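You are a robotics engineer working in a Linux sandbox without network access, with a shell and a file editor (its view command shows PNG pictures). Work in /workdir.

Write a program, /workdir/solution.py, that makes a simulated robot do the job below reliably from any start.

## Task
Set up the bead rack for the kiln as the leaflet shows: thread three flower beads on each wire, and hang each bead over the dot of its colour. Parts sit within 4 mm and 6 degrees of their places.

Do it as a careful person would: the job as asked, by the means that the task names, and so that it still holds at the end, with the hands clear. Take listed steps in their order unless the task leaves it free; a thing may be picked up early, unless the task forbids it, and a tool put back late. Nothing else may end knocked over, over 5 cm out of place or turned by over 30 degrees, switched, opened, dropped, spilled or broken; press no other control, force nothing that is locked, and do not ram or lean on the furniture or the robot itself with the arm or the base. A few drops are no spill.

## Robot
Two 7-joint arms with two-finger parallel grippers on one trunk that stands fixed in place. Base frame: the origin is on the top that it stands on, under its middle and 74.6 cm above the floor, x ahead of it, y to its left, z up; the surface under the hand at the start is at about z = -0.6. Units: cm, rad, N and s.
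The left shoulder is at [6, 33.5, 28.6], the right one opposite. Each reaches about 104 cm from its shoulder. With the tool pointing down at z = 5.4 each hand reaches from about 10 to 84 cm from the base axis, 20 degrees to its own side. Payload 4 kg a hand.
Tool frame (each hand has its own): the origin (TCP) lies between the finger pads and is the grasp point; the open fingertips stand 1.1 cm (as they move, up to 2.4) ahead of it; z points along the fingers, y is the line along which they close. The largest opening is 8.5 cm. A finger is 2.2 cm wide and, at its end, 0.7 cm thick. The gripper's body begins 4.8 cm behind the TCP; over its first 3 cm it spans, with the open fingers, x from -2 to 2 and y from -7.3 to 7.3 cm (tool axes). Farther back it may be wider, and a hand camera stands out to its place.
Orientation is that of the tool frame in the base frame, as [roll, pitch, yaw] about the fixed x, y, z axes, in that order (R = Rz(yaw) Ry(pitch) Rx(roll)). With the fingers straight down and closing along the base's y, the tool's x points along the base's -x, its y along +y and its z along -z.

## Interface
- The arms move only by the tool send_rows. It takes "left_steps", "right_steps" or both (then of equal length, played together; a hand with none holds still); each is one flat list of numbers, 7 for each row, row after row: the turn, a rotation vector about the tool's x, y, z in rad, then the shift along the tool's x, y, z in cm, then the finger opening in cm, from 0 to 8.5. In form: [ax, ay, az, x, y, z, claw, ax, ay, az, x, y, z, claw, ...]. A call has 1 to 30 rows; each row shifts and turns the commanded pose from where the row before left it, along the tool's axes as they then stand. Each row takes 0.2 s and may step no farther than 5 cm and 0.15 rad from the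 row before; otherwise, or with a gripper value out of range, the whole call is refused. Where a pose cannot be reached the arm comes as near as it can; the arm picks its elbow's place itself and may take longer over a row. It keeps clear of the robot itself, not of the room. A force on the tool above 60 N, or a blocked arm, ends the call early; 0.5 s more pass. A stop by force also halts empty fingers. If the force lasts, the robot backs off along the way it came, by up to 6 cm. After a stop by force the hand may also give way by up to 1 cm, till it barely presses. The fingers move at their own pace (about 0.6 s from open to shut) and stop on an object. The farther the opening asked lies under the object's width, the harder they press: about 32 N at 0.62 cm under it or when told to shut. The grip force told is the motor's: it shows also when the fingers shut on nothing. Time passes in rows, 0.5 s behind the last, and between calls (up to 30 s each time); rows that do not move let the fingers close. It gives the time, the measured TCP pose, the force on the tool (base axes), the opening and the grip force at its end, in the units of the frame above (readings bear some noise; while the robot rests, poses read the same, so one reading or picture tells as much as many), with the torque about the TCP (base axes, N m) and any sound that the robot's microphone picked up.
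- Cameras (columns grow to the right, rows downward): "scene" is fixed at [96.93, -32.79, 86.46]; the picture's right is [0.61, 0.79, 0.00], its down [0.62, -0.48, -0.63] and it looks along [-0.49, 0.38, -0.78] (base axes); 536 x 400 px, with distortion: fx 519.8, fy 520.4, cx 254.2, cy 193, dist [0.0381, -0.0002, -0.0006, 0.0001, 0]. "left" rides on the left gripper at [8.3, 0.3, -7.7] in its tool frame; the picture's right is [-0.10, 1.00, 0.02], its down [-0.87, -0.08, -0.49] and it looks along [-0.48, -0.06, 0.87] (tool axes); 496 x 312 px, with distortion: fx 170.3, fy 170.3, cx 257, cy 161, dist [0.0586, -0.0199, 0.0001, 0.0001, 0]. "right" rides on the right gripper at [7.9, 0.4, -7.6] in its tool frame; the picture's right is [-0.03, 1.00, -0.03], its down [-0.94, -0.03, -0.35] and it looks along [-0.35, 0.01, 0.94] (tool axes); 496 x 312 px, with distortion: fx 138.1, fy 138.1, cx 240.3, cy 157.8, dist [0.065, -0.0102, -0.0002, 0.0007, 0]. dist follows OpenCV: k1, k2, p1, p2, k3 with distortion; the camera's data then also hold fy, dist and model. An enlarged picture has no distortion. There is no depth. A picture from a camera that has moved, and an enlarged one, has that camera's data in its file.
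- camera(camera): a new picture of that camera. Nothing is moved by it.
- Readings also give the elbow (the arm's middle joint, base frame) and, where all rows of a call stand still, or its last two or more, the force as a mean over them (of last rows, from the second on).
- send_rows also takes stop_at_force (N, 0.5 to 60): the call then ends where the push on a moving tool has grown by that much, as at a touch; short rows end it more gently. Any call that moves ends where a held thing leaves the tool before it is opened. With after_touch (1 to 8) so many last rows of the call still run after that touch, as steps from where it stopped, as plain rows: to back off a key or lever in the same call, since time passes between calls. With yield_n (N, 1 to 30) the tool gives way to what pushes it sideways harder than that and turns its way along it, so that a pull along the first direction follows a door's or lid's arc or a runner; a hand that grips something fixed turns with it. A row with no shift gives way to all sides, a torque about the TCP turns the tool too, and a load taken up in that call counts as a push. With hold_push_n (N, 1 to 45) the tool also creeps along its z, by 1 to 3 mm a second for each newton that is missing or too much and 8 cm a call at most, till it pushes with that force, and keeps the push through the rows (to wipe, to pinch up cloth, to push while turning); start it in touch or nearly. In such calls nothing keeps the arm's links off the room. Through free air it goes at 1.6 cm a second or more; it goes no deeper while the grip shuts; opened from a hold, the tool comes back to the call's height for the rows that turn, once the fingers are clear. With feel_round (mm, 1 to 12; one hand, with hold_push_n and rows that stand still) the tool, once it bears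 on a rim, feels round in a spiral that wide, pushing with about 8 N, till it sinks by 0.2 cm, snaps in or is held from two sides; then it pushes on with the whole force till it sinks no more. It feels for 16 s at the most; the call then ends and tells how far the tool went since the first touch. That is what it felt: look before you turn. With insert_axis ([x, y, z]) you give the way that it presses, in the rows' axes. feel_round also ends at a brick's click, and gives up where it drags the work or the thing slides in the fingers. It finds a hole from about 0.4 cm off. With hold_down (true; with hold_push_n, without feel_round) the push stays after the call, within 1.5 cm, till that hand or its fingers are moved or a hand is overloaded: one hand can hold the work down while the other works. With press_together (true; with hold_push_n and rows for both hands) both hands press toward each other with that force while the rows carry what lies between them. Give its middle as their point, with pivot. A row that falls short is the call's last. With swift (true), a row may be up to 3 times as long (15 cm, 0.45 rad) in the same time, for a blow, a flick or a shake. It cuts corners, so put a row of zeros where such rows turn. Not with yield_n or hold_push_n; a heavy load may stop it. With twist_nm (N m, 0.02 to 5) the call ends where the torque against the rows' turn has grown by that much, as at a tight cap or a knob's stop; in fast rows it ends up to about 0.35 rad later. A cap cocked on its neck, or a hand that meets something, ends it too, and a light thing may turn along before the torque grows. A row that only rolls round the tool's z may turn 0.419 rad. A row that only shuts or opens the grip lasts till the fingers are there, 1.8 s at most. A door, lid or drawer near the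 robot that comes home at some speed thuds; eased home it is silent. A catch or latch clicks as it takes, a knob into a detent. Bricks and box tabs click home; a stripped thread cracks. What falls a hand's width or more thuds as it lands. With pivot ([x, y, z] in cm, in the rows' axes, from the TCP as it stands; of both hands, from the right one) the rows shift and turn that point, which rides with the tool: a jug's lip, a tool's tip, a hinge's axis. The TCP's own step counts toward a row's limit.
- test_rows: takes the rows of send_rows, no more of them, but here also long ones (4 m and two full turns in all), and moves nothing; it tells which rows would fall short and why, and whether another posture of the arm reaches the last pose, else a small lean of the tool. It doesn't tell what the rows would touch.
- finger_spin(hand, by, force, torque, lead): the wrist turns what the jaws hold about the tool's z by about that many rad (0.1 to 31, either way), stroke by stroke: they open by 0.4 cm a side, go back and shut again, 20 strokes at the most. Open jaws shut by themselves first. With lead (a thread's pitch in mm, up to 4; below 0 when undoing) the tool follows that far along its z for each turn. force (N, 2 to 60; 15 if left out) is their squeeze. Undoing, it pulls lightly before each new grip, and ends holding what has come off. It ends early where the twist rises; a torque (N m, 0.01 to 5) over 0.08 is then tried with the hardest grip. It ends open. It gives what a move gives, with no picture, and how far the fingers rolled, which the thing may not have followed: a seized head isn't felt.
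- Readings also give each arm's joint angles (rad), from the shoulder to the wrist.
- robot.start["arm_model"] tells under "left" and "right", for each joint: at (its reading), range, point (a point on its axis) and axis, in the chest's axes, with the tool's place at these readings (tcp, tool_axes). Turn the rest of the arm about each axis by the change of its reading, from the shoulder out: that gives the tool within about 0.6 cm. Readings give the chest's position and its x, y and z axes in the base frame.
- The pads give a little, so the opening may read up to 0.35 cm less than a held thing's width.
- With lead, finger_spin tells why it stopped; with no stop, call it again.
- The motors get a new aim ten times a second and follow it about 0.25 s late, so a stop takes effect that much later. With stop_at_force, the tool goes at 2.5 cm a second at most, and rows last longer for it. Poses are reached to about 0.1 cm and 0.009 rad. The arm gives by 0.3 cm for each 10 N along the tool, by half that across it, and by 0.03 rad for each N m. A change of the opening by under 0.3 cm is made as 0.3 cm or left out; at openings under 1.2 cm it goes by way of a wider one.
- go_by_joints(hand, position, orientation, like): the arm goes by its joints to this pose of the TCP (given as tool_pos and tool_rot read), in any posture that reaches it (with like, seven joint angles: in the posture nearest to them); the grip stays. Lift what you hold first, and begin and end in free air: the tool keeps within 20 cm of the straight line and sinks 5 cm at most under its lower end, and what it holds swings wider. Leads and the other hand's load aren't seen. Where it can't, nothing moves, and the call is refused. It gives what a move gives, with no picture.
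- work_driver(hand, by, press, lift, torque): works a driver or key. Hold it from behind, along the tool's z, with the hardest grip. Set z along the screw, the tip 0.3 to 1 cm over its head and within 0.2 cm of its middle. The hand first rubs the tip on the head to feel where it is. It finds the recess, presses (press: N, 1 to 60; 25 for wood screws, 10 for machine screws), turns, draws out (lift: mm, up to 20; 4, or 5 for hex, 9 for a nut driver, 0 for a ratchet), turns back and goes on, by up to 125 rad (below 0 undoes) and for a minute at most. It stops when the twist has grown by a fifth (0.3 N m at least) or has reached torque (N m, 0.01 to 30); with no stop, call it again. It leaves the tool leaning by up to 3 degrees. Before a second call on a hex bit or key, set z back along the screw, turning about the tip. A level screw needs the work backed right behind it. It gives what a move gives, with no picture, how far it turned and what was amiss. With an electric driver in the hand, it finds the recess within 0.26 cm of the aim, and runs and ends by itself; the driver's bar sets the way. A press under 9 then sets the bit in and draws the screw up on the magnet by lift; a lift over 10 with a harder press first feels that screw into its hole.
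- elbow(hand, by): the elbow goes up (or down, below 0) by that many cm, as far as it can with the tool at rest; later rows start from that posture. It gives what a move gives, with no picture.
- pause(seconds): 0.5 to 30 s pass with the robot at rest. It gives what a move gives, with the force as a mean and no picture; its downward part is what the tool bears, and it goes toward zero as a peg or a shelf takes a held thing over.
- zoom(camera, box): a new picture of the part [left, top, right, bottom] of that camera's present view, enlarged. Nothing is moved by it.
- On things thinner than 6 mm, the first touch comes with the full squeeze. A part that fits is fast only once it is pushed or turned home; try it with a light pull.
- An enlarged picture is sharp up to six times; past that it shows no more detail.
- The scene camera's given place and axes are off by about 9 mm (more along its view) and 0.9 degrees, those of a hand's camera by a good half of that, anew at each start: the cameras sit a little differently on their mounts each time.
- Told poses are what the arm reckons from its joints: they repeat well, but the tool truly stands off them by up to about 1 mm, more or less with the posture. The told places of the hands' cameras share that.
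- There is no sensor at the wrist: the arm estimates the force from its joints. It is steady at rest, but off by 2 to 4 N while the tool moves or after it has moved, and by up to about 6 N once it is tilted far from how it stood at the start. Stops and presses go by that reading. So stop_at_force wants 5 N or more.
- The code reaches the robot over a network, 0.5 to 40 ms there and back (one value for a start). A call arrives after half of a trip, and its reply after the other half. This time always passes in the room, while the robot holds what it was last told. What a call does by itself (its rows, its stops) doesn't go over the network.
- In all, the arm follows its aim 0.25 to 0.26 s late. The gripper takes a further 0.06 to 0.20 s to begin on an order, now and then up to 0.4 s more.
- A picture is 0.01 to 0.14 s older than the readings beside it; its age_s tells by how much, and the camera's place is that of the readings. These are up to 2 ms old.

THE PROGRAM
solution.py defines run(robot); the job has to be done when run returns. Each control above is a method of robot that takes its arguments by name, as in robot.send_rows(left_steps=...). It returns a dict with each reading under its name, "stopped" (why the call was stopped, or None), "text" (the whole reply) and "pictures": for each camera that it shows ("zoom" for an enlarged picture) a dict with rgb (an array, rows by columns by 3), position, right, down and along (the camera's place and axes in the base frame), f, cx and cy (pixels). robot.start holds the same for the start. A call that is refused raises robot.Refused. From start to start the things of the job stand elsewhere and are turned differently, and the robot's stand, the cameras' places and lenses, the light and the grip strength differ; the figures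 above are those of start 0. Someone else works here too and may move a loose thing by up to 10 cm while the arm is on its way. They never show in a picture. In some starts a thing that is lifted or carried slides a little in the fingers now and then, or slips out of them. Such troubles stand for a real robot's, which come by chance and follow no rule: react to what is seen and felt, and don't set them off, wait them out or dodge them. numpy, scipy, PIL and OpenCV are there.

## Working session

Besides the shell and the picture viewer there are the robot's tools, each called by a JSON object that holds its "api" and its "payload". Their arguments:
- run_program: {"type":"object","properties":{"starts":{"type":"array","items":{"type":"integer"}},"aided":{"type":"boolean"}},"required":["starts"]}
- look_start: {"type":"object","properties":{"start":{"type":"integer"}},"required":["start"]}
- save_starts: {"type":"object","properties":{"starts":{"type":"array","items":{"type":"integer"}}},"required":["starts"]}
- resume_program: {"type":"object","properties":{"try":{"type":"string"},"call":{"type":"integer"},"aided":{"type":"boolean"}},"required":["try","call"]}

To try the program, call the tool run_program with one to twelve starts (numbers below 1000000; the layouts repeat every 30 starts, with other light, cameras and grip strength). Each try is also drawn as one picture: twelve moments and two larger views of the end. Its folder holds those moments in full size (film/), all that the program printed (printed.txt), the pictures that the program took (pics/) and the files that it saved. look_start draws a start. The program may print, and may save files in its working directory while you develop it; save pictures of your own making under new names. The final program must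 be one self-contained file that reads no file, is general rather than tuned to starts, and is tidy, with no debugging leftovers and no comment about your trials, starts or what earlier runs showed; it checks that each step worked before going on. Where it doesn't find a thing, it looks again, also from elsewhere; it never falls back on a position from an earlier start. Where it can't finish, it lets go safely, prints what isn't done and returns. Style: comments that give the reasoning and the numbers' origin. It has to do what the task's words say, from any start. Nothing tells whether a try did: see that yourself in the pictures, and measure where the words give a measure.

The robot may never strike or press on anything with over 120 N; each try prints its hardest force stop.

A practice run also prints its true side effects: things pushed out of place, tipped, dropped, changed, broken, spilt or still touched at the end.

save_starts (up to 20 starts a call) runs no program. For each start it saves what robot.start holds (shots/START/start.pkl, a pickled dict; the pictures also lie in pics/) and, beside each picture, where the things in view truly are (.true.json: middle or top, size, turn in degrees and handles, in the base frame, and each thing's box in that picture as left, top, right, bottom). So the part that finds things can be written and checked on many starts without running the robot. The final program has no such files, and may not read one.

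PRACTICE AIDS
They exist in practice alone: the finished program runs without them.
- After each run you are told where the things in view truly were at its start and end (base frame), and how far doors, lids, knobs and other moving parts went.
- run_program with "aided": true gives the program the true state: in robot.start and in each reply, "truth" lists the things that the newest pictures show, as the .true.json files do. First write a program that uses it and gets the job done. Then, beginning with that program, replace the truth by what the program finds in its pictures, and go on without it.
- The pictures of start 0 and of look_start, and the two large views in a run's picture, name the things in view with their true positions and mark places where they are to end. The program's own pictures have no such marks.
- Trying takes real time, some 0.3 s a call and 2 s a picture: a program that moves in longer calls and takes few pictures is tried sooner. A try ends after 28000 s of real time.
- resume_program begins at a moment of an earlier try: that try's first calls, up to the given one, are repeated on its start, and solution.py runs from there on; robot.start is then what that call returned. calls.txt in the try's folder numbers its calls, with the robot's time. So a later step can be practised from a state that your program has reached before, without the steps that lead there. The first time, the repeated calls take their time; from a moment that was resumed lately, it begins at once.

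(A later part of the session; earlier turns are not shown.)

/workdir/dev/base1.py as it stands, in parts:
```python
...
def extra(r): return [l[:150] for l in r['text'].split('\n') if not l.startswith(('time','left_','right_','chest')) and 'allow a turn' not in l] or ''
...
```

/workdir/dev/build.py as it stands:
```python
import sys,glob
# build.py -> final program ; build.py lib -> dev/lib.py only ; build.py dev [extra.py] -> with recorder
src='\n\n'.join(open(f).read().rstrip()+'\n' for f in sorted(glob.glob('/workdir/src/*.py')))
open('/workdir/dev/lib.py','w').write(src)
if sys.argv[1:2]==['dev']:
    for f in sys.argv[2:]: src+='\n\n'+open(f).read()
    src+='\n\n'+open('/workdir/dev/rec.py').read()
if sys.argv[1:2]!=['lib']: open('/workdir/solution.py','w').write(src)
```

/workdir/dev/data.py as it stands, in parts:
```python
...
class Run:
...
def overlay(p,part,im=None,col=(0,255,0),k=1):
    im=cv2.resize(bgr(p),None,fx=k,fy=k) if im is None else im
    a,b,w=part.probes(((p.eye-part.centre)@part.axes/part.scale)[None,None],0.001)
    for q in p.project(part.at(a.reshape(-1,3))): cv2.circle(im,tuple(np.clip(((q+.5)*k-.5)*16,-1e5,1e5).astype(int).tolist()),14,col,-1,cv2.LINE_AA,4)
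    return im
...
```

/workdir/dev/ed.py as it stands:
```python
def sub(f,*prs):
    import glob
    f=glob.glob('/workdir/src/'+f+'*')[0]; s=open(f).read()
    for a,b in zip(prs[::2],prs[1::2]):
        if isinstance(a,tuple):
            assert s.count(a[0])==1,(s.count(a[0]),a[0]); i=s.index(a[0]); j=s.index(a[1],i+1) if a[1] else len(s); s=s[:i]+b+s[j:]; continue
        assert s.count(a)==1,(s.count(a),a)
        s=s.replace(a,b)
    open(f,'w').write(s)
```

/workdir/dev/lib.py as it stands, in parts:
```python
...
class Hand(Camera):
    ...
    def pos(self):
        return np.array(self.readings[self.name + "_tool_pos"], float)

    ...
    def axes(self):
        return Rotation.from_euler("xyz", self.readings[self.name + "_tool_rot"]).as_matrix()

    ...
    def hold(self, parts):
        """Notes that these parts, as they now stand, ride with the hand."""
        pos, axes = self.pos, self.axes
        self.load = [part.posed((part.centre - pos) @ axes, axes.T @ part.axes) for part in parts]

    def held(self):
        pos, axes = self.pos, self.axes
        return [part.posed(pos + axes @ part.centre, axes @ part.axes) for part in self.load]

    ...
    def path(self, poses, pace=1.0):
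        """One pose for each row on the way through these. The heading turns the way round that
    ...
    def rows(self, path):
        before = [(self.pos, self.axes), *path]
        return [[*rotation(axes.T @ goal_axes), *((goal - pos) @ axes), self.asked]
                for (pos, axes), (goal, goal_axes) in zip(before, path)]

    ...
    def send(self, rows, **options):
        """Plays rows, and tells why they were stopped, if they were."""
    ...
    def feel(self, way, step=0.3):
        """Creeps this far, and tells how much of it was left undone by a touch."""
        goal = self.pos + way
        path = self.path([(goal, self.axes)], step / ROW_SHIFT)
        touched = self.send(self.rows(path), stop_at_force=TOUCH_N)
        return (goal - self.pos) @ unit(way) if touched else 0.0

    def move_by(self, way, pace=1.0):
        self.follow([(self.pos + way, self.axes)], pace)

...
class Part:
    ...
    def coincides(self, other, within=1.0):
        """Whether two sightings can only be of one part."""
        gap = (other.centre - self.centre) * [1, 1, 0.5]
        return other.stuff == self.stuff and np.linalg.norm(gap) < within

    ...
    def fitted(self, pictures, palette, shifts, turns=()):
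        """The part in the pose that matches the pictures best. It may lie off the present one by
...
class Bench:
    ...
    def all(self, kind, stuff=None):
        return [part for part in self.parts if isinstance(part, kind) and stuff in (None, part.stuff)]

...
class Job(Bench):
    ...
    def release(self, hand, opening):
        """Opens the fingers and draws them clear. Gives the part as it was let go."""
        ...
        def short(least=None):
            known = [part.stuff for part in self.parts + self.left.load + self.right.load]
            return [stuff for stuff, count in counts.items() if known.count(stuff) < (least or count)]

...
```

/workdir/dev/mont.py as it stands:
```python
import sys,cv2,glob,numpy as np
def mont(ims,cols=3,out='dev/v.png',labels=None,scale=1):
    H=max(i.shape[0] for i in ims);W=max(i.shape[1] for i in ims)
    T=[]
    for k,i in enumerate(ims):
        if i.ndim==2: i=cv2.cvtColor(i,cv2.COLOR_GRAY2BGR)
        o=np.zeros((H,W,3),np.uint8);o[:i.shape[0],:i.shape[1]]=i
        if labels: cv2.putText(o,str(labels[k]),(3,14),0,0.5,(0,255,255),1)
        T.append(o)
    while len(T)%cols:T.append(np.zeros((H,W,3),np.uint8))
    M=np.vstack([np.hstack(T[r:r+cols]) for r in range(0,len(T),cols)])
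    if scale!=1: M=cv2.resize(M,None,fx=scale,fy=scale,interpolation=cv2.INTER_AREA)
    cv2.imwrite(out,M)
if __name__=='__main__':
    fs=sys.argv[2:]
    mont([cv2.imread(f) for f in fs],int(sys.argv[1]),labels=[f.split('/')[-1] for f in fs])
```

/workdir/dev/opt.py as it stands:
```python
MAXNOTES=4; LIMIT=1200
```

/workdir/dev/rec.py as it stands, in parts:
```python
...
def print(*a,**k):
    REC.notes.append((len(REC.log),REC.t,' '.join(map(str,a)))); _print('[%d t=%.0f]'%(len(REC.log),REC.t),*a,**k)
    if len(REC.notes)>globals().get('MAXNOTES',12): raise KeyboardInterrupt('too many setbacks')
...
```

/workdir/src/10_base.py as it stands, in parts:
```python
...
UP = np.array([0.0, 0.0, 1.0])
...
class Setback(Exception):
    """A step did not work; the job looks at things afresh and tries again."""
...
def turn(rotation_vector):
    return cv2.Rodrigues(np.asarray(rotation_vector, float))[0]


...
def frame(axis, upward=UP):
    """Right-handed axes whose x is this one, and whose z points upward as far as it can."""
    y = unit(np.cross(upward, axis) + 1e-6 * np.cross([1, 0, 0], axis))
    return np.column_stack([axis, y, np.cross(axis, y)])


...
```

```bash
cd /workdir && cat > dev/show.py <<'EOF'
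# show.py RUN [from] [to] : list calls ; 
import sys
from data import *
np.set_printoptions(precision=2,suppress=True,linewidth=200)
def rn(a):
    g=sorted(glob.glob('/workdir/runs/*'+('start'+a if a.isdigit() and len(a)!=3 or (a.isdigit() and a[0]!='0') else a+'*')))
    return Run(os.path.basename(g[-1]))
def line(e):
    kw=e['kw']; h='left' if 'left_steps' in kw or kw.get('hand')=='left' or kw.get('camera')=='left' else 'right'
    s='%d %.1f %s %s'%(e['i'],e['t'],h[0],'>'.join(x for x in e['stack'] if x not in('persist','send','call','make_row','string_row')))
    if e['call'] in('send_rows','go_by_joints','pause'):
        s+=' n%d'%(len(kw.get(h+'_steps',[]))//7)+' %s o%.2f F%s'%(np.array(e[h+'_tool_pos']),e[h+'_opening'],np.array(e[h+'_ft_force']).round(0))
        if e.get('stopped'): s+=' STOP '+str(e['stopped'])[:30]
    return s
if __name__=='__main__':
    r=rn(sys.argv[1]); a=int(sys.argv[2]) if len(sys.argv)>2 else 0; b=int(sys.argv[3]) if len(sys.argv)>3 else 10**6
    if a<0: a+=len(r.log)
    print(r.name,'rack',r.rack and (r.rack.origin,round(r.rack.angle,3),round(r.rack.scale,3)))
    for e in r.log:
        if a<=e['i']<=b:
            if e['call']!='test_rows': print(line(e))
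            for f in r.extra['fits']:
                if f['i']==e['i']: print('      fit',f['b'][0],f['b'][1],f['a'][3],'->',f['b'][3],'ax',f['b'][4][:,0],'m%.2f'%f['b'][5],f['pics'])
            for n in r.extra['notes']:
                if n[0]==e['i']: print('  ***',n[2])
EOF
python3 dev/show.py 4 50; cat runs/012_start4/printed.txt | tail -5; ls runs/012_start4
```

```text
012_start4 rack (array([48.63, -0.15,  0.4 ]), np.float64(1.541), np.float64(0.953))
50 54.5 r survey>calibrate>feel_foot>move_by>follow n3 [48.64 -0.16 14.3 ] o8.53 F[ 2. -1.  0.]
51 54.5 r seat_plate>find>search>sweeps>look
52 54.5 r seat_plate>find>search>sweeps>look
53 54.5 r seat_plate>find>search>sweeps>look
54 54.5 r seat_plate>find>search>sweeps>look
      fit Plate wood [ 43.74 -13.76   3.55] -> [ 43.72 -13.92   3.55] ax [-0.95  0.33  0.  ] m0.73 [51, 52, 53, 54]
      fit Plate wood [ 44.76 -21.54   3.55] -> [ 45.19 -21.69   3.55] ax [-0.96  0.29  0.  ] m0.57 [51, 52, 53, 54]
      fit Plate wood [39.39 -8.63  3.55] -> [39.54 -8.76  3.55] ax [0.4  0.92 0.  ] m0.43 [51, 52, 53, 54]
      fit Plate wood [ 29.22 -26.83   3.55] -> [ 29.1  -27.15   3.55] ax [-0.95  0.3   0.  ] m0.32 [51, 52, 53, 54]
      fit Plate wood [ 32.81 -15.31   3.55] -> [ 33.18 -15.31   3.55] ax [0.25 0.97 0.  ] m0.32 [51, 52, 53, 54]
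      fit Plate wood [ 29.92 -15.85   3.55] -> [ 29.91 -15.37   3.55] ax [-0.99  0.12  0.  ] m0.25 [51, 52, 53, 54]
56 58.3 r seat_plate>find>search>inspect>look>go>follow n6 [40.77 -8.14 13.84] o8.53 F[ 2. -0.  0.]
57 58.3 r seat_plate>find>search>inspect>look>look
59 59.7 r seat_plate>find>search>inspect>look>go>follow n4 [46.27 -5.24 13.91] o8.53 F[ 0. -1.  1.]
60 59.7 r seat_plate>find>search>inspect>look>look
      fit Plate wood [ 43.72 -13.92   3.55] -> [ 43.6  -14.27   3.39] ax [-0.95  0.31  0.  ] m1.00 [57, 60]
62 61.5 r seat_plate>find>search>sweeps>look>go>follow n6 [ 38.93 -15.27  19.92] o8.53 F[ 0. -0.  0.]
63 61.5 r seat_plate>find>search>sweeps>look>look
      fit Plate wood [ 44.74 -22.17   3.55] -> [ 45.02 -22.19   3.55] ax [-0.96  0.29  0.  ] m1.00 [63]
      fit Plate wood [ 43.47 -14.37   3.55] -> [ 43.53 -14.35   3.55] ax [-0.95  0.31  0.  ] m1.00 [63]
      fit Plate wood [ 33.16 -16.32   3.55] -> [ 33.09 -16.14   3.55] ax [0.8 0.6 0. ] m0.41 [63]
      fit Plate wood [ 43.52 -16.88   3.55] -> [ 43.53 -16.85   3.55] ax [-0.37  0.93  0.  ] m0.56 [63]
      fit Plate wood [ 36.87 -17.56   3.55] -> [ 37.04 -17.63   3.55] ax [-0.8  0.6  0. ] m0.48 [63]
      fit Plate wood [ 49.37 -17.8    3.55] -> [ 49.47 -18.08   3.55] ax [-0.18  0.98  0.  ] m0.46 [63]
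65 64.1 r seat_plate>find>search>inspect>look>go>follow n4 [ 42.09 -16.47  13.82] o8.53 F[-1. -1. -0.]
66 64.1 r seat_plate>find>search>inspect>look>look
68 65.4 r seat_plate>find>search>inspect>look>go>follow n4 [ 47.57 -13.47  14.  ] o8.53 F[-2. -0.  1.]
69 65.4 r seat_plate>find>search>inspect>look>look
      fit Plate wood [ 45.02 -22.19   3.55] -> [ 45.04 -22.16   3.41] ax [-0.96  0.29  0.  ] m0.98 [66, 69]
71 68.2 r seat_plate>take>go>follow n8 [ 43.52 -14.28  10.54] o2.52 F[-0. -0.  0.]
72 68.2 r seat_plate>take>look
      fit Plate wood [ 43.6  -14.27   3.39] -> [ 43.46 -14.37   3.39] ax [-0.95  0.31  0.  ] m1.00 [72]
73 68.9 r seat_plate>take>settle>follow n1 [ 43.47 -14.35   9.63] o2.52 F[ 0. -1. -0.]
74 70.6 r seat_plate>take>feel n6 [ 43.5  -14.43   7.1 ] o2.52 F[ 0. -0.  2.]
75 71.7 r seat_plate>take>grip n1 [ 43.5  -14.43   7.07] o1.37 F[0. 0. 2.]
77 74.5 r seat_plate>lower_plate>go>follow n11 [48.98  7.48 11.87] o1.33 F[ 1. -1. -0.]
78 74.5 r seat_plate>lower_plate>check_foot>look
79 74.5 r seat_plate>lower_plate>look
      fit Plate wood [48.95  7.48  8.19] -> [48.94  7.48  8.18] ax [ 1.   -0.03 -0.01] m0.80 [79]
80 75.3 r seat_plate>lower_plate>settle>follow n1 [48.82  7.5  10.24] o1.33 F[ 1. -1. -0.]
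81 79.0 r seat_plate>lower_plate>feel n14 [48.92  7.48  8.59] o1.33 F[ 0. -1.  1.] STOP stopped in row 14 (right hand)
82 80.1 r seat_plate>release>grip n1 [48.91  7.48  8.59] o2.48 F[-0.  0.  1.]
83 80.8 r seat_plate>release>move_by>follow n1 [48.91  7.48 12.04] o2.48 F[ 1. -1.  1.]
85 82.2 r seat_plate>inspect>look>go>follow n4 [42.88  7.84 20.11] o2.48 F[1. 2. 0.]
86 82.2 r seat_plate>inspect>look>look
88 83.7 r seat_plate>inspect>look>go>follow n4 [43.17 15.99 20.03] o2.48 F[ 0. -1.  0.]
89 83.7 r seat_plate>inspect>look>look
      fit Plate wood [48.86  7.48  4.9 ] -> [48.91  7.47  4.99] ax [ 1.   -0.04 -0.01] m1.00 [86, 89]
91 86.4 r seat_plate>take>go>follow n11 [ 45.09 -22.17  10.52] o2.48 F[ 1. -1.  0.]
92 86.4 r seat_plate>take>look
      fit Plate wood [ 45.04 -22.16   3.41] -> [ 44.96 -22.09   3.41] ax [-0.96  0.29  0.  ] m0.98 [92]
93 87.2 r seat_plate>take>settle>follow n1 [ 44.95 -22.01   9.58] o2.48 F[ 1. -1.  0.]
94 87.9 r seat_plate>take>settle>follow n1 [ 45.04 -22.15   9.7 ] o2.48 F[ 0. -2. -0.]
95 88.7 r seat_plate>take>settle>follow n1 [ 44.96 -22.09   9.65] o2.48 F[ 0. -0. -0.]
96 90.4 r seat_plate>take>feel n6 [ 44.9  -22.11   7.07] o2.48 F[ 2. -0.  1.]
97 91.5 r seat_plate>take>grip n1 [ 44.89 -22.11   7.06] o1.33 F[ 1. -1.  1.]
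99 93.8 r seat_plate>lower_plate>go>follow n9 [48.36 -7.77 11.65] o1.33 F[ 1. -1. -2.]
100 93.8 r seat_plate>lower_plate>check_foot>look
101 93.8 r seat_plate>lower_plate>look
      fit Plate wood [48.45 -7.77  8.  ] -> [48.28 -7.76  7.96] ax [ 1.   -0.03 -0.05] m0.78 [101]
102 94.6 r seat_plate>lower_plate>settle>follow n1 [48.3  -7.8  10.37] o1.33 F[ 1.  0. -0.]
103 95.3 r seat_plate>lower_plate>settle>follow n1 [48.31 -7.79 10.25] o1.33 F[ 1. -1. -0.]
104 98.3 r seat_plate>lower_plate>feel n14 [48.37 -7.75  9.12] o1.33 F[ 1. -2.  1.] STOP stopped in row 13 (right hand)
105 99.2 r seat_plate>release>grip n1 [48.38 -7.74  9.12] o2.48 F[ 0. -1.  1.]
106 100.0 r seat_plate>release>move_by>follow n1 [48.29 -7.8  12.57] o2.45 F[ 1. -1. -0.]
108 101.3 r seat_plate>inspect>look>go>follow n4 [42.51 -7.44 20.58] o2.45 F[ 1.  0. -0.]
109 101.3 r seat_plate>inspect>look>look
111 102.8 r seat_plate>inspect>look>go>follow n4 [42.66  0.68 20.51] o2.45 F[-0. -2. -0.]
112 102.8 r seat_plate>inspect>look>look
      fit Plate wood [48.5  -7.76  5.43] -> [48.64 -7.81  5.38] ax [ 1.   -0.05  0.01] m1.00 [109, 112]
114 105.8 r find_wires>look>go>park>follow n11 [ 45.92 -36.07  31.05] o2.45 F[-0. -1.  1.]
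116 107.7 l find_wires>look>go>follow n7 [40.3  26.02 13.9 ] o8.53 F[-1.  1. -0.]
117 107.7 l find_wires>look>look
119 109.0 l find_wires>look>go>follow n4 [40.62 33.74 13.93] o8.53 F[-1. -1.  2.]
120 109.0 l find_wires>look>look
      fit Wire steel [41.77 25.81  2.07] -> [41.89 25.87  2.07] ax [-0.03 -1.    0.  ] m0.89 [117, 120]
      fit Wire steel [45.58 25.7   2.07] -> [45.75 25.73  2.07] ax [-0.03 -1.    0.  ] m0.85 [117, 120]
      fit Wire steel [49.4  25.59  2.07] -> [49.48 25.64  2.07] ax [-0.04 -1.    0.  ] m0.87 [117, 120]
    sum(map(wire.hinders, blocked)), self.board.local(wire.centre)[1]))
            ^^^^^^^^^^^^
AttributeError: 'Wire' object has no attribute 'hinders'

real 107 s cpu 6 s
calls.txt
film
film.png
log.pkl
pics
printed.txt
solution.py
```

```bash
cd /workdir && cat > dev/pv.py <<'EOF'
# pv.py RUN cols i j k ... : pictures with the fits that used them overlaid
import sys
from show import *
r=rn(sys.argv[1]); ims=[]; L=[]
for a in sys.argv[3:]:
    raw=a.endswith('r'); i=int(a.rstrip('r')); p=r.pic(r.log[i-1]); im=bgr(p); lab=str(i)
    if not raw:
      for f in r.extra['fits']:
        if i in f['pics']:
            b=f['b']; part=globals()[b[0]](*b[1:5]); overlay(p,part,im); lab+=' %s%.2f'%(b[1][0],b[5])
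    ims.append(im); L.append(lab)
mont(ims,int(sys.argv[2]),labels=L)
EOF
python3 dev/pv.py 4 3 79 101 86 89 109 112
```

```text
(no output)
```

View /workdir/dev/v.png

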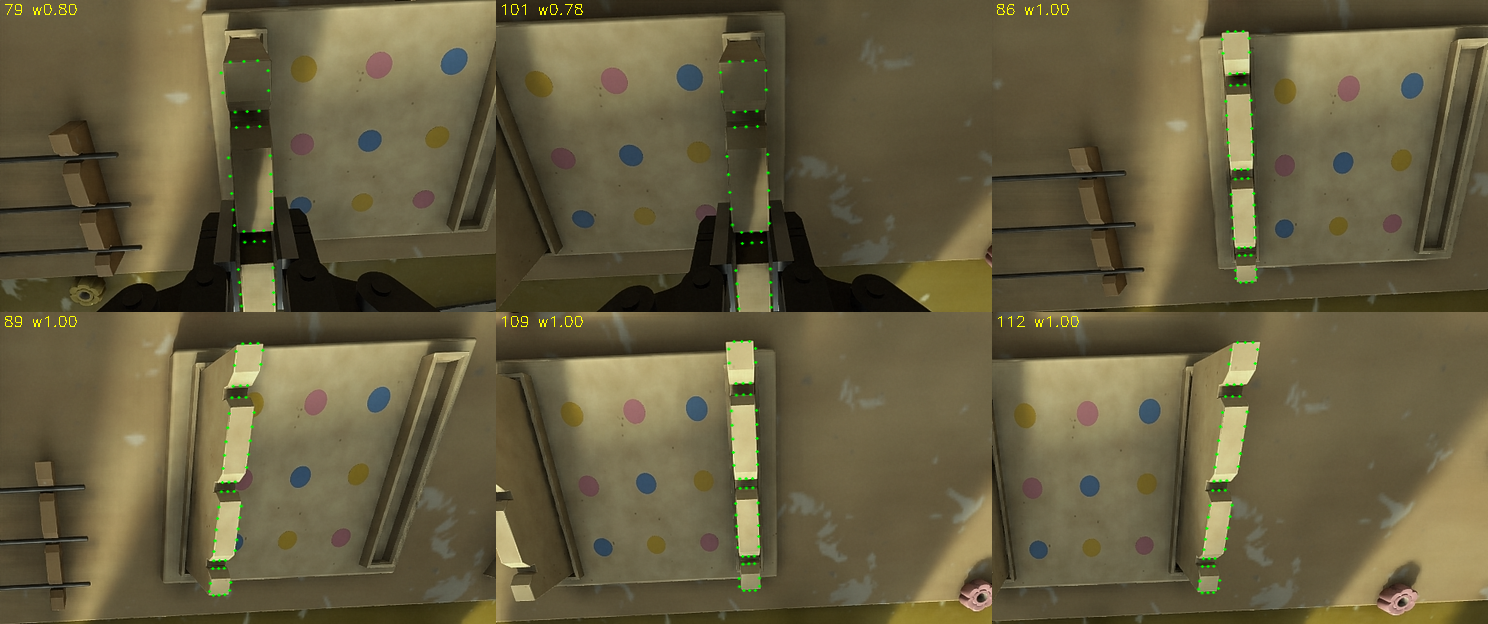

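```bash
cd /workdir && cat > /tmp/e.py <<'EOF'
import sys; sys.path.insert(0,'dev')
from ed import sub
sub('30','''    def reversed(self):''','''    def hinders(self, bead):
        """By how much it is in the way of fingers round a loose bead, which reach out 3.3 cm."""
        along, aside, _ = (bead.centre - self.centre) @ frame(self.axis)
        return max(0, 3.3 - np.hypot(max(abs(along) - self.reach * self.scale, 0), aside))

    def reversed(self):''')
sub('50',('''        """Finds the held part anew:''','''    def release('''),'''        """Finds the held part anew: between the pads it can slide two ways and pivot. The
        pictures tell those apart poorly, so the simplest account that fits about as well is taken."""
        part, *riders = hand.held()
        shifts = hand.axes.T[::2]
        fits = [part.fitted(pictures, self.palette, *freedom) for freedom in (
            [0.1 * shifts], [slide * shifts], [slide * shifts, pivot * hand.axes[:, 1]])]
        part = next(fit for fit in fits if fit.match > max(each.match for each in fits) - 0.07)
        if part.match > part.sure_close:
            hand.hold([part, *riders])
        return part.match > part.sure_close

''',
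'''        return seat.coincides(plate, 0.45) and abs(plate.axis @ self.rack.u) < 0.06
''','''        return (np.all(np.abs((plate.centre - seat.centre) @ seat.axes) < [0.5, 0.4, 0.25])
                and np.all(np.abs(plate.axis @ seat.axes[:, 1:]) < 0.04))
''',
('''            # Aimed 0.5 cm too deep''','''        raise Setback("a plate does not go into'''),
'''            hand.feel(-(above + 0.5) * UP, 0.15)
            # The rim would stop it 1 cm short. Below that the slot narrows, and a plate that is
            # a degree askew wedges there, so it is pushed on with a slight twisting to and fro.
            if 0.15 < hand.pos[2] - pos[2] < 0.8:
                twists = 0.025 * np.sin(np.linspace(0, 4 * np.pi, 17))
                places = np.linspace(hand.pos, pos - 0.3 * UP, len(twists))
                hand.send(hand.rows([(place, turn(twist * UP) @ axes)
                                     for place, twist in zip(places, twists)]), stop_at_force=20)
            if hand.pos[2] - pos[2] < 0.3:
                return
            hand.move_by(1.5 * UP)
''')
EOF
python3 /tmp/e.py && python3 dev/build.py dev dev/opt.py
```

```text
(no output)
```

{"api": "run_program", "payload": {"starts": [4], "aided": true}}

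```text
start 4: the program ran to its end; ended at 705 s after 719 calls; force stops 0; side effects: none; picture: runs/013_start4/film.png
truly, at the start (base frame, cm): notched end plate middle [43.6, -14.3, 3.5], turned 72.0 degrees; notched end plate middle [45.1, -22.2, 3.5], turned -107.0 degrees; bead wire middle [41.8, 25.8, 2.1], turned -92.0 degrees; flower bead middle [36.7, -28.4, 1.1], turned 149.0 degrees; flower bead middle [35.4, 23.2, -0.1], turned -102.0 degrees; flower bead middle [47.0, -39.4, 1.1], turned -147.0 degrees; bead wire middle [45.6, 25.7, 2.1], turned -92.0 degrees; flower bead middle [63.5, 15.4, 1.1], turned -23.0 degrees; flower bead middle [49.2, -33.6, 1.1], turned -173.0 degrees; flower bead middle [63.7, 24.6, 1.1], turned -73.0 degrees; bead wire middle [49.5, 25.6, 2.1], turned -92.0 degrees; flower bead middle [60.9, -25.5, 1.1], turned -75.0 degrees; flower bead middle [61.2, 6.6, 1.1], turned 93.0 degrees; flower bead middle [61.8, -19.4, 1.1], turned 45.0 degrees; bead rack foot middle [48.6, -0.2, 1.6], turned 88.0 degrees; bead rack board middle [51.0, -0.3, 1.1], turned 88.0 degrees
truly, at the end (base frame, cm): notched end plate middle [48.9, 7.4, 5.1], turned 88.0 degrees; notched end plate middle [47.8, -14.6, 1.1], turned -98.0 degrees; bead wire middle [41.8, 25.8, 2.1], turned -92.0 degrees; flower bead middle [36.7, -28.4, 1.1], turned 149.0 degrees; flower bead middle [35.4, 23.2, -0.1], turned -102.0 degrees; flower bead middle [47.0, -39.4, 1.1], turned -147.0 degrees; bead wire middle [45.6, 25.7, 2.1], turned -92.0 degrees; flower bead middle [63.5, 15.4, 1.1], turned -23.0 degrees; flower bead middle [49.2, -33.6, 1.1], turned -173.0 degrees; flower bead middle [63.7, 24.6, 1.1], turned -73.0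 degrees; bead wire middle [49.5, 25.6, 2.1], turned -92.0 degrees; flower bead middle [60.9, -25.5, 1.1], turned -75.0 degrees; flower bead middle [61.2, 6.6, 1.1], turned 93.0 degrees; flower bead middle [61.8, -19.4, 1.1], turned 45.0 degrees; grog cup middle [22.1, -42.3, 3.8], turned -71.0 degrees
[98 t=92] Setback: a part slipped out of the right hand.
[259 t=248] Setback: a wood plate is nowhere to be seen.
[412 t=402] Setback: a wood plate is nowhere to be seen.
[571 t=556] Setback: a wood plate is nowhere to be seen.
[718 t=703] Setback: a wood plate is nowhere to be seen.
too many setbacks
real 714 s cpu 165 s
```

```bash
cd /workdir && python3 dev/show.py 4 71 104 | grep -v "m0.[0-5]"; python3 - <<'EOF'
import sys; sys.path.insert(0,'dev')
from show import *
r=rn('4')
for i in (96,97,98): print(r.log[i-1]['text'][:900]); print({k:v for k,v in r.log[i-1].items() if k in('stopped','sound','sounds')})
EOF
```

```text
013_start4 rack (array([48.63, -0.14,  0.41]), np.float64(1.541), np.float64(0.955))
71 67.9 r seat_plate>take>go>follow n8 [ 43.58 -14.23  10.64] o2.52 F[ 2. -1.  1.]
72 67.9 r seat_plate>take>look
      fit Plate wood [ 43.6  -14.26   3.46] -> [ 43.53 -14.31   3.46] ax [-0.95  0.31  0.  ] m1.00 [72]
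73 68.7 r seat_plate>take>settle>follow n1 [ 43.58 -14.36   9.67] o2.52 F[ 0. -2.  1.]
74 70.2 r seat_plate>take>feel n5 [ 43.53 -14.29   7.19] o2.52 F[ 1. -1.  1.]
75 71.2 r seat_plate>take>grip n1 [ 43.52 -14.29   7.18] o1.33 F[ 0. -1.  1.]
77 73.8 r seat_plate>lower_plate>go>follow n10 [48.9   7.47 11.93] o1.33 F[1. 0. 1.]
78 73.8 r seat_plate>lower_plate>check_foot>look
79 73.8 r seat_plate>lower_plate>look
      fit Plate wood [48.94  7.49  8.21] -> [48.9   7.49  8.22] ax [ 1.   -0.03  0.  ] m0.80 [79]
      fit Plate wood [48.94  7.49  8.21] -> [48.87  7.49  8.16] ax [ 1.   -0.03  0.  ] m0.80 [79]
      fit Plate wood [48.94  7.49  8.21] -> [49.04  7.49  8.25] ax [ 1.   -0.03  0.04] m0.80 [79]
80 74.6 r seat_plate>lower_plate>settle>follow n1 [48.79  7.5  10.27] o1.33 F[0. 0. 1.]
81 75.3 r seat_plate>lower_plate>settle>follow n1 [48.94  7.48 10.29] o1.33 F[0. 0. 0.]
82 79.0 r seat_plate>lower_plate>feel n14 [48.93  7.54  8.66] o1.33 F[-1. -2.  1.] STOP stopped in row 14 (right hand)
83 80.1 r seat_plate>release>grip n1 [48.91  7.43  8.69] o2.48 F[-0. -0.  1.]
84 80.8 r seat_plate>release>move_by>follow n1 [48.88  7.42 12.22] o2.48 F[ 1. -1.  1.]
86 82.1 r seat_plate>inspect>look>go>follow n4 [42.91  7.88 20.08] o2.48 F[0. 2. 0.]
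87 82.1 r seat_plate>inspect>look>look
89 83.6 r seat_plate>inspect>look>go>follow n4 [43.23 15.87 19.98] o2.48 F[ 0. -1.  1.]
90 83.6 r seat_plate>inspect>look>look
      fit Plate wood [48.91  7.53  4.95] -> [48.92  7.43  4.99] ax [ 1.   -0.03 -0.  ] m1.00 [87, 90]
92 86.4 r seat_plate>take>go>follow n11 [ 45.14 -22.09  10.73] o2.48 F[ 1. -0.  1.]
93 86.4 r seat_plate>take>look
      fit Plate wood [ 45.07 -22.14   3.52] -> [ 45.06 -22.17   3.52] ax [-0.95  0.3   0.  ] m0.97 [93]
94 87.2 r seat_plate>take>settle>follow n1 [ 45.09 -22.13   9.76] o2.48 F[ 1. -2.  0.]
95 89.0 r seat_plate>take>feel n6 [ 45.04 -22.21   7.21] o2.48 F[-0.  1.  0.]
96 90.1 r seat_plate>take>grip n1 [ 45.04 -22.2    7.19] o1.33 F[ 0.  0. -0.]
98 92.1 r seat_plate>lower_plate>go>follow n9 [48.41 -7.69 15.1 ] o0.00 F[0. 0. 1.] STOP stopped in row 9 (right hand):
  *** Setback: a part slipped out of the right hand.
99 93.2 r recover>grip n1 [48.42 -7.69 15.1 ] o1.01 F[-0. -0.  1.]
100 93.9 r recover>move_by>follow n1 [48.4  -7.72 18.59] o1.01 F[ 1. -1.  0.]
101 94.7 l recover>grip n1 [46.08 36.03 30.86] o8.53 F[-0. -2.  0.]
102 95.3 l recover>move_by>follow n1 [46.08 36.03 30.86] o8.53 F[-0. -2.  0.]
103 95.3 r seat_plate>find>search>sweeps>look
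104 95.3 r seat_plate>find>search>sweeps>look
time: 90.1
left_tool_pos: [46.08, 36.03, 30.86]
left_tool_rot: [3.138, 0.005, -0.001]
left_ft_force: [-0.5, -1.9, 0.6]
left_mean force: [-0.5, -1.95, 0.58]
left_moment: [0.36, -0.1, -0.12]
left_opening: 8.53
left_grasp_force: 0.0
left_joint angles: [0.066, 0.236, 0.19, 1.585, -0.049, 1.332, 0.131]
left_elbow: [15.9, 32.88, 69.5]
right_tool_pos: [45.04, -22.2, 7.19]
right_tool_rot: [3.14, 0.002, -0.299]
right_ft_force: [0.2, 0.1, -0.2]
right_mean force: [0.04, 0.78, 0.5]
right_moment: [-0.14, 0.01, 0.12]
right_opening: 1.33
right_grasp_force: 88.5
right_joint angles: [0.319, 0.569, 0.072, 1.969, -0.068, 0.609, -0.501]
right_elbow: [27.7, -26.42, 64.0]
right joints allow a turn about the tool's z of: [3.491, -4.712]
chest position: [-0.0, 0.01, 28.58]
chest axes: [[1.0, 0.0, 0.0], [0.0, 1.0, 0.0], [0.0, 0.0, 1.0]]
{'stopped': None}
every row is in reach
{'stopped': None}
time: 92.1
left_tool_pos: [46.07, 36.05, 30.87]
left_tool_rot: [3.138, 0.005, -0.001]
left_ft_force: [-0.4, -1.9, 0.5]
left_moment: [0.33, -0.07, -0.13]
left_opening: 8.53
left_grasp_force: 0.1
left_joint angles: [0.066, 0.234, 0.19, 1.587, -0.047, 1.33, 0.131]
left_elbow: [15.9, 32.88, 69.5]
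right_tool_pos: [48.41, -7.69, 15.1]
right_tool_rot: [-3.136, 0.002, -0.03]
right_ft_force: [0.2, 0.4, 1.0]
right_moment: [-0.07, 0.07, 0.25]
right_opening: 0.0
right_grasp_force: 71.0
right_joint angles: [0.529, 0.586, -0.005, 1.578, -0.002, 0.976, -0.56]
right_elbow: [26.41, -21.71, 63.61]
right joints allow a turn about the tool's z of: [3.316, -4.538]
chest position: [-0.0, 0.01, 28.58]
chest axes: [[1.0, 0.0001, 0.0], [-0.0001, 1.0, 0.0], [0.0, 0.0, 1.0]]
stopped in row 9 (right hand): the held thing left the tool; the commanded pose is now the measured one
{'stopped': 'stopped in row 9 (right hand): the held thing left the tool; the commanded pose is now the measured one'}
```

View /workdir/runs/013_start4/film.png

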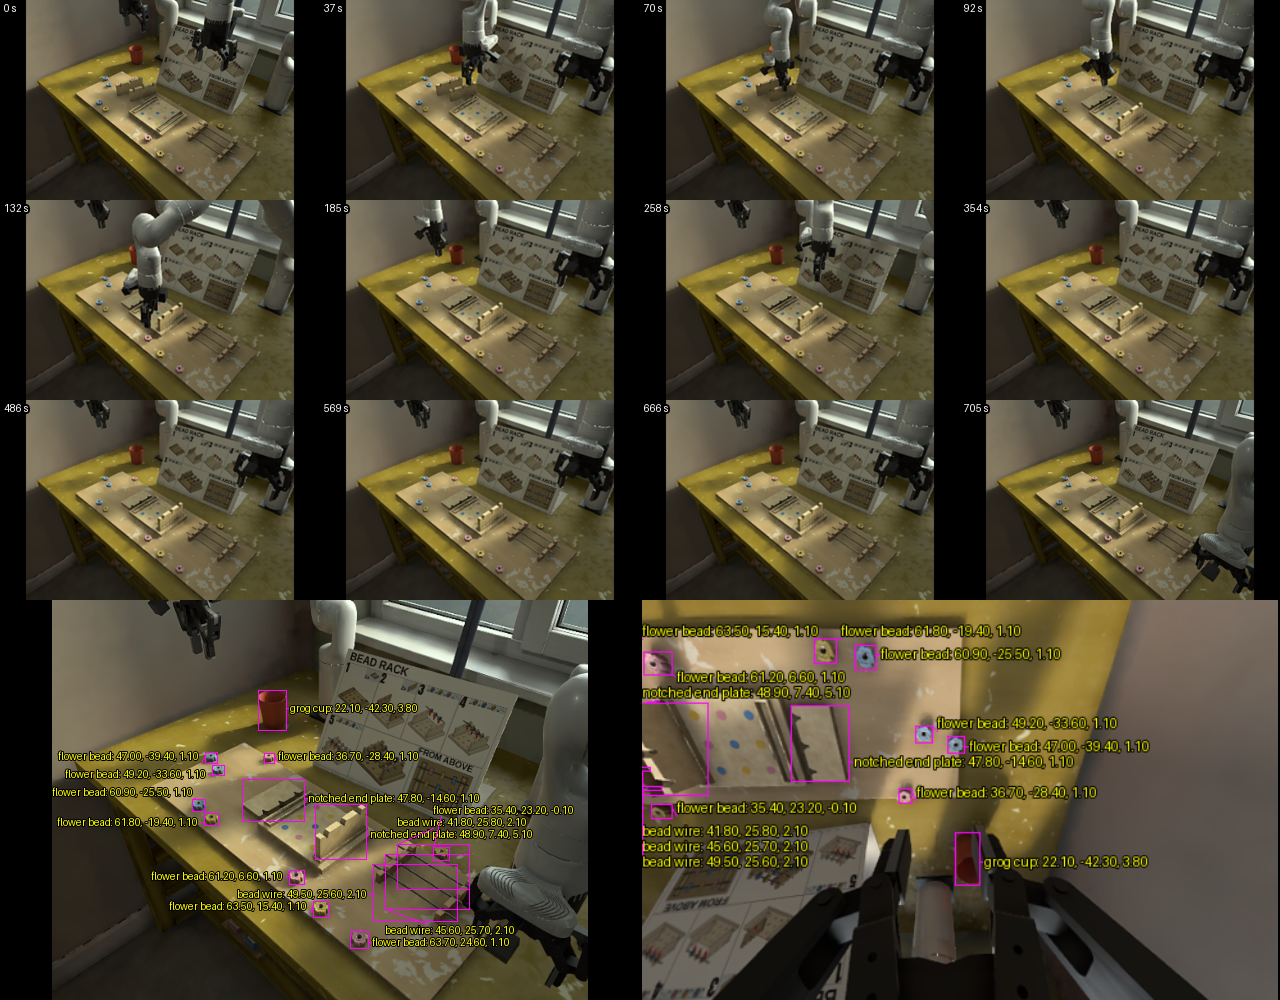

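```bash
cd /workdir
echo "MAXNOTES=1; LIMIT=1200" > dev/opt.py; python3 dev/build.py dev dev/opt.py; nproc
```

```text
2
```

{"api": "run_program", "payload": {"starts": [4,0], "aided": true}}

```text
start 4: the program ran to its end; ended at 178 s after 214 calls; force stops 0; side effects: br wire3 is still touched; picture: runs/014_start4/film.png
truly, at the start (base frame, cm): notched end plate middle [43.6, -14.3, 3.5], turned 72.0 degrees; notched end plate middle [45.1, -22.2, 3.5], turned -107.0 degrees; bead wire middle [41.8, 25.8, 2.1], turned -92.0 degrees; flower bead middle [36.7, -28.4, 1.1], turned 149.0 degrees; flower bead middle [35.4, 23.2, -0.1], turned -102.0 degrees; flower bead middle [47.0, -39.4, 1.1], turned -147.0 degrees; bead wire middle [45.6, 25.7, 2.1], turned -92.0 degrees; flower bead middle [63.5, 15.4, 1.1], turned -23.0 degrees; flower bead middle [49.2, -33.6, 1.1], turned -173.0 degrees; flower bead middle [63.7, 24.6, 1.1], turned -73.0 degrees; bead wire middle [49.5, 25.6, 2.1], turned -92.0 degrees; flower bead middle [60.9, -25.5, 1.1], turned -75.0 degrees; flower bead middle [61.2, 6.6, 1.1], turned 93.0 degrees; flower bead middle [61.8, -19.4, 1.1], turned 45.0 degrees; bead rack foot middle [48.6, -0.2, 1.6], turned 88.0 degrees; bead rack board middle [51.0, -0.3, 1.1], turned 88.0 degrees
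truly, at the end (base frame, cm): notched end plate middle [49.0, 7.5, 5.1], turned 89.0 degrees; notched end plate middle [48.5, -7.8, 5.1], turned -92.0 degrees; bead wire middle [41.8, 25.8, 2.1], turned -92.0 degrees; flower bead middle [36.7, -28.4, 1.1], turned 149.0 degrees; flower bead middle [35.4, 23.2, -0.1], turned -102.0 degrees; flower bead middle [47.0, -39.4, 1.1], turned -147.0 degrees; bead wire middle [45.6, 25.7, 2.1], turned -92.0 degrees; flower bead middle [63.5, 15.4, 1.1], turned -23.0 degrees; flower bead middle [49.2, -33.6, 1.1], turned -173.0 degrees; flower bead middle [63.7, 24.6, 1.1], turned -73.0 degrees; bead wire middle [49.4, 25.6, 2.1], turned -91.0 degrees; flower bead middle [60.9, -25.5, 1.1], turned -75.0 degrees; flower bead middle [61.2, 6.6, 1.1], turned 93.0 degrees; flower bead middle [61.8, -19.4, 1.1], turned 45.0 degrees; bead rack board middle [51.0, -0.3, 1.1], turned 88.0 degrees; bead rack foot middle [48.7, -0.2, 1.6], turned 88.0 degrees
[211 t=175] Setback: the left hand finds no way to where it is needed.
[213 t=177] Setback: the left hand finds no way to where it is needed.
too many setbacks
real 235 s cpu 13 s

start 0: the program ran to its end; ended at 127 s after 118 calls; force stops 0; side effects: br end2 is still touched; picture: runs/014_start0/film.png
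truly, at the start (base frame, cm): notched end plate middle [45.5, -9.1, 3.5], turned -100.0 degrees; notched end plate middle [46.0, -13.0, 3.5], turned 82.0 degrees; bead wire middle [39.3, 32.9, 2.1], turned -88.0 degrees; flower bead middle [48.8, -19.4, 1.1], turned 166.0 degrees; flower bead middle [35.4, 32.9, 1.1], turned 95.0 degrees; flower bead middle [36.5, 28.8, 1.1], turned -71.0 degrees; bead wire middle [43.0, 33.0, 2.1], turned -88.0 degrees; flower bead middle [57.7, 50.5, 0.0], turned -157.0 degrees; flower bead middle [50.6, -33.5, 0.0], turned 95.0 degrees; flower bead middle [35.7, 17.3, 1.1], turned -165.0 degrees; bead wire middle [46.7, 33.2, 2.1], turned -88.0 degrees; flower bead middle [58.0, -16.7, 1.1], turned -149.0 degrees; flower bead middle [35.3, -34.2, 0.0], turned 39.0 degrees; flower bead middle [62.8, 5.4, 1.1], turned 177.0 degrees; bead rack foot middle [47.5, 8.2, 1.7], turned 92.0 degrees; bead rack board middle [49.8, 8.3, 1.1], turned 92.0 degrees
truly, at the end (base frame, cm): notched end plate middle [47.1, 15.6, 5.0], turned -89.0 degrees; notched end plate middle [47.6, 0.8, 5.9], turned 92.0 degrees; bead wire middle [39.3, 32.9, 2.1], turned -88.0 degrees; flower bead middle [48.8, -19.4, 1.1], turned 166.0 degrees; flower bead middle [35.4, 32.9, 1.1], turned 95.0 degrees; flower bead middle [36.5, 28.8, 1.1], turned -71.0 degrees; bead wire middle [43.0, 33.1, 2.1], turned -88.0 degrees; flower bead middle [57.7, 50.5, 0.0], turned -157.0 degrees; flower bead middle [50.6, -33.5, 0.0], turned 95.0 degrees; flower bead middle [35.7, 17.3, 1.1], turned -165.0 degrees; bead wire middle [46.7, 33.2, 2.1], turned -88.0 degrees; flower bead middle [58.0, -16.7, 1.1], turned -149.0 degrees; flower bead middle [35.3, -34.2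, 0.0], turned 39.0 degrees; flower bead middle [62.8, 5.4, 1.1], turned 177.0 degrees; bead rack foot middle [47.3, 8.2, 1.7], turned 92.0 degrees; bead rack board middle [49.8, 8.3, 1.1], turned 92.0 degrees
[115 t=126] Setback: a plate does not go into its slot.
  File "solution.py", line 1618, in persist
    step(*arguments)
    ~~~~^^^^^^^^^^^^
  File "solution.py", line 1241, in seat_plate
    plate = min((plate for plate in self.all(Plate) if not self.seated(plate, -side)),
                key=lambda plate: np.linalg.norm(plate.centre - self.rack.origin))
ValueError: min() iterable argument is empty

real 202 s cpu 5 s
```

```bash
cd /workdir; python3 dev/show.py 0 66 116 | grep -v "m0.[0-5]" | sed 's/seat_plate>//'; python3 dev/show.py 4 196 214
```

```text
014_start0 rack (array([47.49,  8.23,  0.51]), np.float64(1.603), np.float64(0.924))
66 66.2 r find>search>inspect>look>look
      fit Plate wood [45.55 -8.85  3.56] -> [45.54 -9.04  3.51] ax [-0.98  0.18  0.  ] m1.00 [63, 66]
68 69.1 r take>go>follow n8 [45.58 -9.06 10.68] o2.56 F[-1. -1. -2.]
69 69.1 r take>look
      fit Plate wood [45.54 -9.04  3.51] -> [45.42 -9.07  3.51] ax [-0.98  0.18  0.  ] m1.00 [69]
70 69.9 r take>settle>follow n1 [45.42 -9.05  9.59] o2.56 F[1. 0. 0.]
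71 71.6 r take>feel n5 [45.4  -9.09  7.14] o2.56 F[ 1.  1. -0.]
72 72.5 r take>grip n1 [45.38 -9.09  7.13] o1.28 F[0. 1. 0.]
74 75.3 r lower_plate>go>follow n11 [47.31 15.61 11.59] o1.28 F[-0.  0. -2.]
75 75.3 r lower_plate>check_foot>look
76 75.3 r lower_plate>look
      fit Plate wood [47.35 15.62  7.97] -> [47.39 15.62  7.99] ax [1.   0.03 0.  ] m0.78 [76]
      fit Plate wood [47.35 15.62  7.97] -> [47.52 15.62  8.31] ax [1.   0.03 0.  ] m0.86 [76]
      fit Plate wood [47.35 15.62  7.97] -> [47.43 15.62  8.27] ax [ 1.    0.03 -0.02] m0.86 [76]
77 76.2 r lower_plate>settle>follow n1 [47.11 15.58  9.91] o1.28 F[ 1.  1. -1.]
78 76.9 r lower_plate>settle>follow n1 [46.99 15.63  9.72] o1.28 F[-0.  1. -2.]
79 77.6 r lower_plate>settle>follow n1 [46.99 15.63  9.81] o1.28 F[ 1.  1. -1.]
80 81.0 r lower_plate>feel n14 [47.11 15.64  8.61] o1.28 F[ 0.  1. -1.] STOP stopped in row 14 (right hand)
81 84.9 r lower_plate n17 [47.15 15.68  8.59] o1.28 F[0. 1. 7.]
82 86.7 r release>grip n1 [47.14 15.68  8.58] o2.45 F[ 1.  1. -1.]
83 87.4 r release>move_by>follow n1 [47.04 15.59 11.4 ] o2.45 F[-1. -0. -1.]
85 89.2 r inspect>look>go>follow n6 [41.14 18.87 14.53] o2.45 F[ 0. -1. -0.]
86 89.2 r inspect>look>look
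88 90.6 r inspect>look>go>follow n4 [38.75 14.36 14.25] o2.45 F[ 0.  0. -1.]
89 90.6 r inspect>look>look
      fit Plate wood [47.37 15.68  5.31] -> [47.26 15.69  4.94] ax [1.   0.03 0.  ] m1.00 [86, 89]
91 93.2 r take>go>follow n9 [ 46.02 -12.98  10.56] o2.45 F[ 1.  1. -0.]
92 93.2 r take>look
      fit Plate wood [ 46.02 -12.94   3.48] -> [ 45.93 -12.96   3.48] ax [-0.99  0.14  0.  ] m1.00 [92]
93 94.0 r take>settle>follow n1 [ 45.95 -12.86   9.61] o2.45 F[ 0.  0. -1.]
94 94.7 r take>settle>follow n1 [ 45.93 -12.94   9.55] o2.45 F[0. 1. 0.]
95 96.2 r take>feel n5 [ 45.91 -13.     7.16] o2.45 F[ 0.  1. -0.]
96 97.2 r take>grip n1 [ 45.97 -12.92   7.17] o1.28 F[ 2. -0.  0.]
98 99.7 r lower_plate>go>follow n9 [47.65  0.81 11.62] o1.28 F[-0. -0. -3.]
99 99.7 r lower_plate>check_foot>look
100 99.7 r lower_plate>look
      fit Plate wood [47.62  0.81  7.93] -> [47.6   0.81  7.98] ax [ 1.    0.03 -0.  ] m0.78 [100]
      fit Plate wood [47.62  0.81  7.93] -> [47.74  0.81  8.3 ] ax [ 1.    0.03 -0.  ] m0.84 [100]
      fit Plate wood [47.62  0.81  7.93] -> [47.38  0.8   7.93] ax [ 1.    0.03 -0.05] m0.85 [100]
101 100.6 r lower_plate>settle>follow n1 [47.69  0.88  9.83] o1.28 F[ 1.  1. -2.]
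102 103.8 r lower_plate>feel n14 [47.71  0.88  8.67] o1.28 F[ 0.  0. -2.] STOP stopped in row 13 (right hand)
103 107.7 r lower_plate n17 [47.74  0.88  8.65] o1.28 F[-2. -2. 10.]
104 108.4 r lower_plate>move_by>follow n1 [47.64  0.83  9.5 ] o1.28 F[ 0.  1. -2.]
105 108.4 r lower_plate>look
      fit Plate wood [47.74  0.84  6.19] -> [47.77  0.84  6.22] ax [1.   0.02 0.  ] m0.85 [105]
      fit Plate wood [47.74  0.84  6.19] -> [47.78  0.85  6.23] ax [1.   0.02 0.  ] m0.85 [105]
      fit Plate wood [47.74  0.84  6.19] -> [47.38  0.84  5.81] ax [ 1.    0.02 -0.06] m0.89 [105]
106 109.3 r lower_plate>settle>follow n1 [47.67  0.84  9.83] o1.28 F[ 1.  1. -4.]
107 112.2 r lower_plate>feel n14 [47.72  0.85  8.65] o1.28 F[ 1.  1. -1.] STOP stopped in row 12 (right hand)
108 116.1 r lower_plate n17 [47.63  0.9   8.64] o1.28 F[ 0. -3. 10.]
109 116.8 r lower_plate>move_by>follow n1 [47.46  0.77  9.46] o1.28 F[ 2. -1. -3.]
110 116.8 r lower_plate>look
      fit Plate wood [47.57  0.77  6.17] -> [47.55  0.77  6.18] ax [ 1.    0.04 -0.01] m0.87 [110]
      fit Plate wood [47.57  0.77  6.17] -> [47.55  0.77  6.18] ax [ 1.    0.04 -0.01] m0.87 [110]
      fit Plate wood [47.57  0.77  6.17] -> [47.19  0.75  5.78] ax [ 1.    0.04 -0.06] m0.88 [110]
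111 117.7 r lower_plate>settle>follow n1 [47.7   0.94  9.92] o1.28 F[ 1. -0. -2.]
112 118.4 r lower_plate>settle>follow n1 [47.61  0.83  9.81] o1.28 F[ 1.  0. -2.]
113 121.3 r lower_plate>feel n14 [47.59  0.84  8.67] o1.28 F[ 1.  1. -2.] STOP stopped in row 12 (right hand)
114 125.3 r lower_plate n17 [47.63  0.87  8.64] o1.28 F[-2. -1. 12.]
115 126.0 r lower_plate>move_by>follow n1 [47.6   0.78  9.49] o1.28 F[ 0.  0. -3.]
  *** Setback: a plate does not go into its slot.
116 126.7 l recover>grip n1 [46.01 36.06 30.95] o8.51 F[ 0. -0. -1.]
014_start4 rack (array([48.63, -0.15,  0.4 ]), np.float64(1.542), np.float64(0.955))
196 162.7 l find>search>inspect>look>go>follow n6 [23.06 46.55 13.87] o8.53 F[ 0.  0. -0.]
197 162.7 l find>search>inspect>look>look
      fit Bead yellow [35.19 48.63  0.78] -> [34.63 49.61  0.44] ax [-0.01  0.78  0.62] m0.03 [194, 197]
199 164.9 l find>search>inspect>look>go>follow n7 [33.47 37.94 19.93] o8.53 F[-0.  0.  0.]
200 164.9 l find>search>inspect>look>look
202 166.7 l find>search>inspect>look>go>follow n6 [37.64 30.03 13.94] o8.53 F[-1. -0.  1.]
203 166.7 l find>search>inspect>look>look
      fit Bead yellow [36.08 23.47  0.78] -> [35.23 23.15 -0.04] ax [0.2  0.07 0.98] m0.82 [200, 203]
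      fit Bead yellow [35.23 23.15 -0.08] -> [35.33 23.18 -0.08] ax [0. 0. 1.] m0.80 [200, 203]
205 169.9 l take_wire>take>go>follow n7 [49.53 28.92  7.25] o1.51 F[1. 0. 1.]
206 169.9 l take_wire>take>look
      fit Wire steel [49.43 25.62  2.07] -> [49.45 25.54  2.07] ax [-0.01 -1.    0.  ] m0.87 [206]
207 170.6 l take_wire>take>settle>follow n1 [49.57 28.68  6.44] o1.51 F[-0.  1.  0.]
208 171.3 l take_wire>take>settle>follow n1 [49.45 28.63  6.32] o1.51 F[0. 1. 0.]
209 172.0 l take_wire>take>settle>follow n1 [49.51 28.73  6.31] o1.51 F[-0.  0.  1.]
210 173.5 l take_wire>take>feel n5 [49.46 28.69  3.89] o1.51 F[ 0. -0.  1.]
211 174.6 l take_wire>take>grip n1 [49.45 28.7   3.88] o0.36 F[-0.  0.  1.]
  *** Setback: the left hand finds no way to where it is needed.
212 176.3 r recover>grip n1 [ 46.06 -36.04  31.05] o3.49 F[ 1. -1. -0.]
213 177.0 r recover>move_by>follow n1 [ 46.06 -36.04  31.05] o3.49 F[ 1. -1. -0.]
  *** Setback: the left hand finds no way to where it is needed.
```

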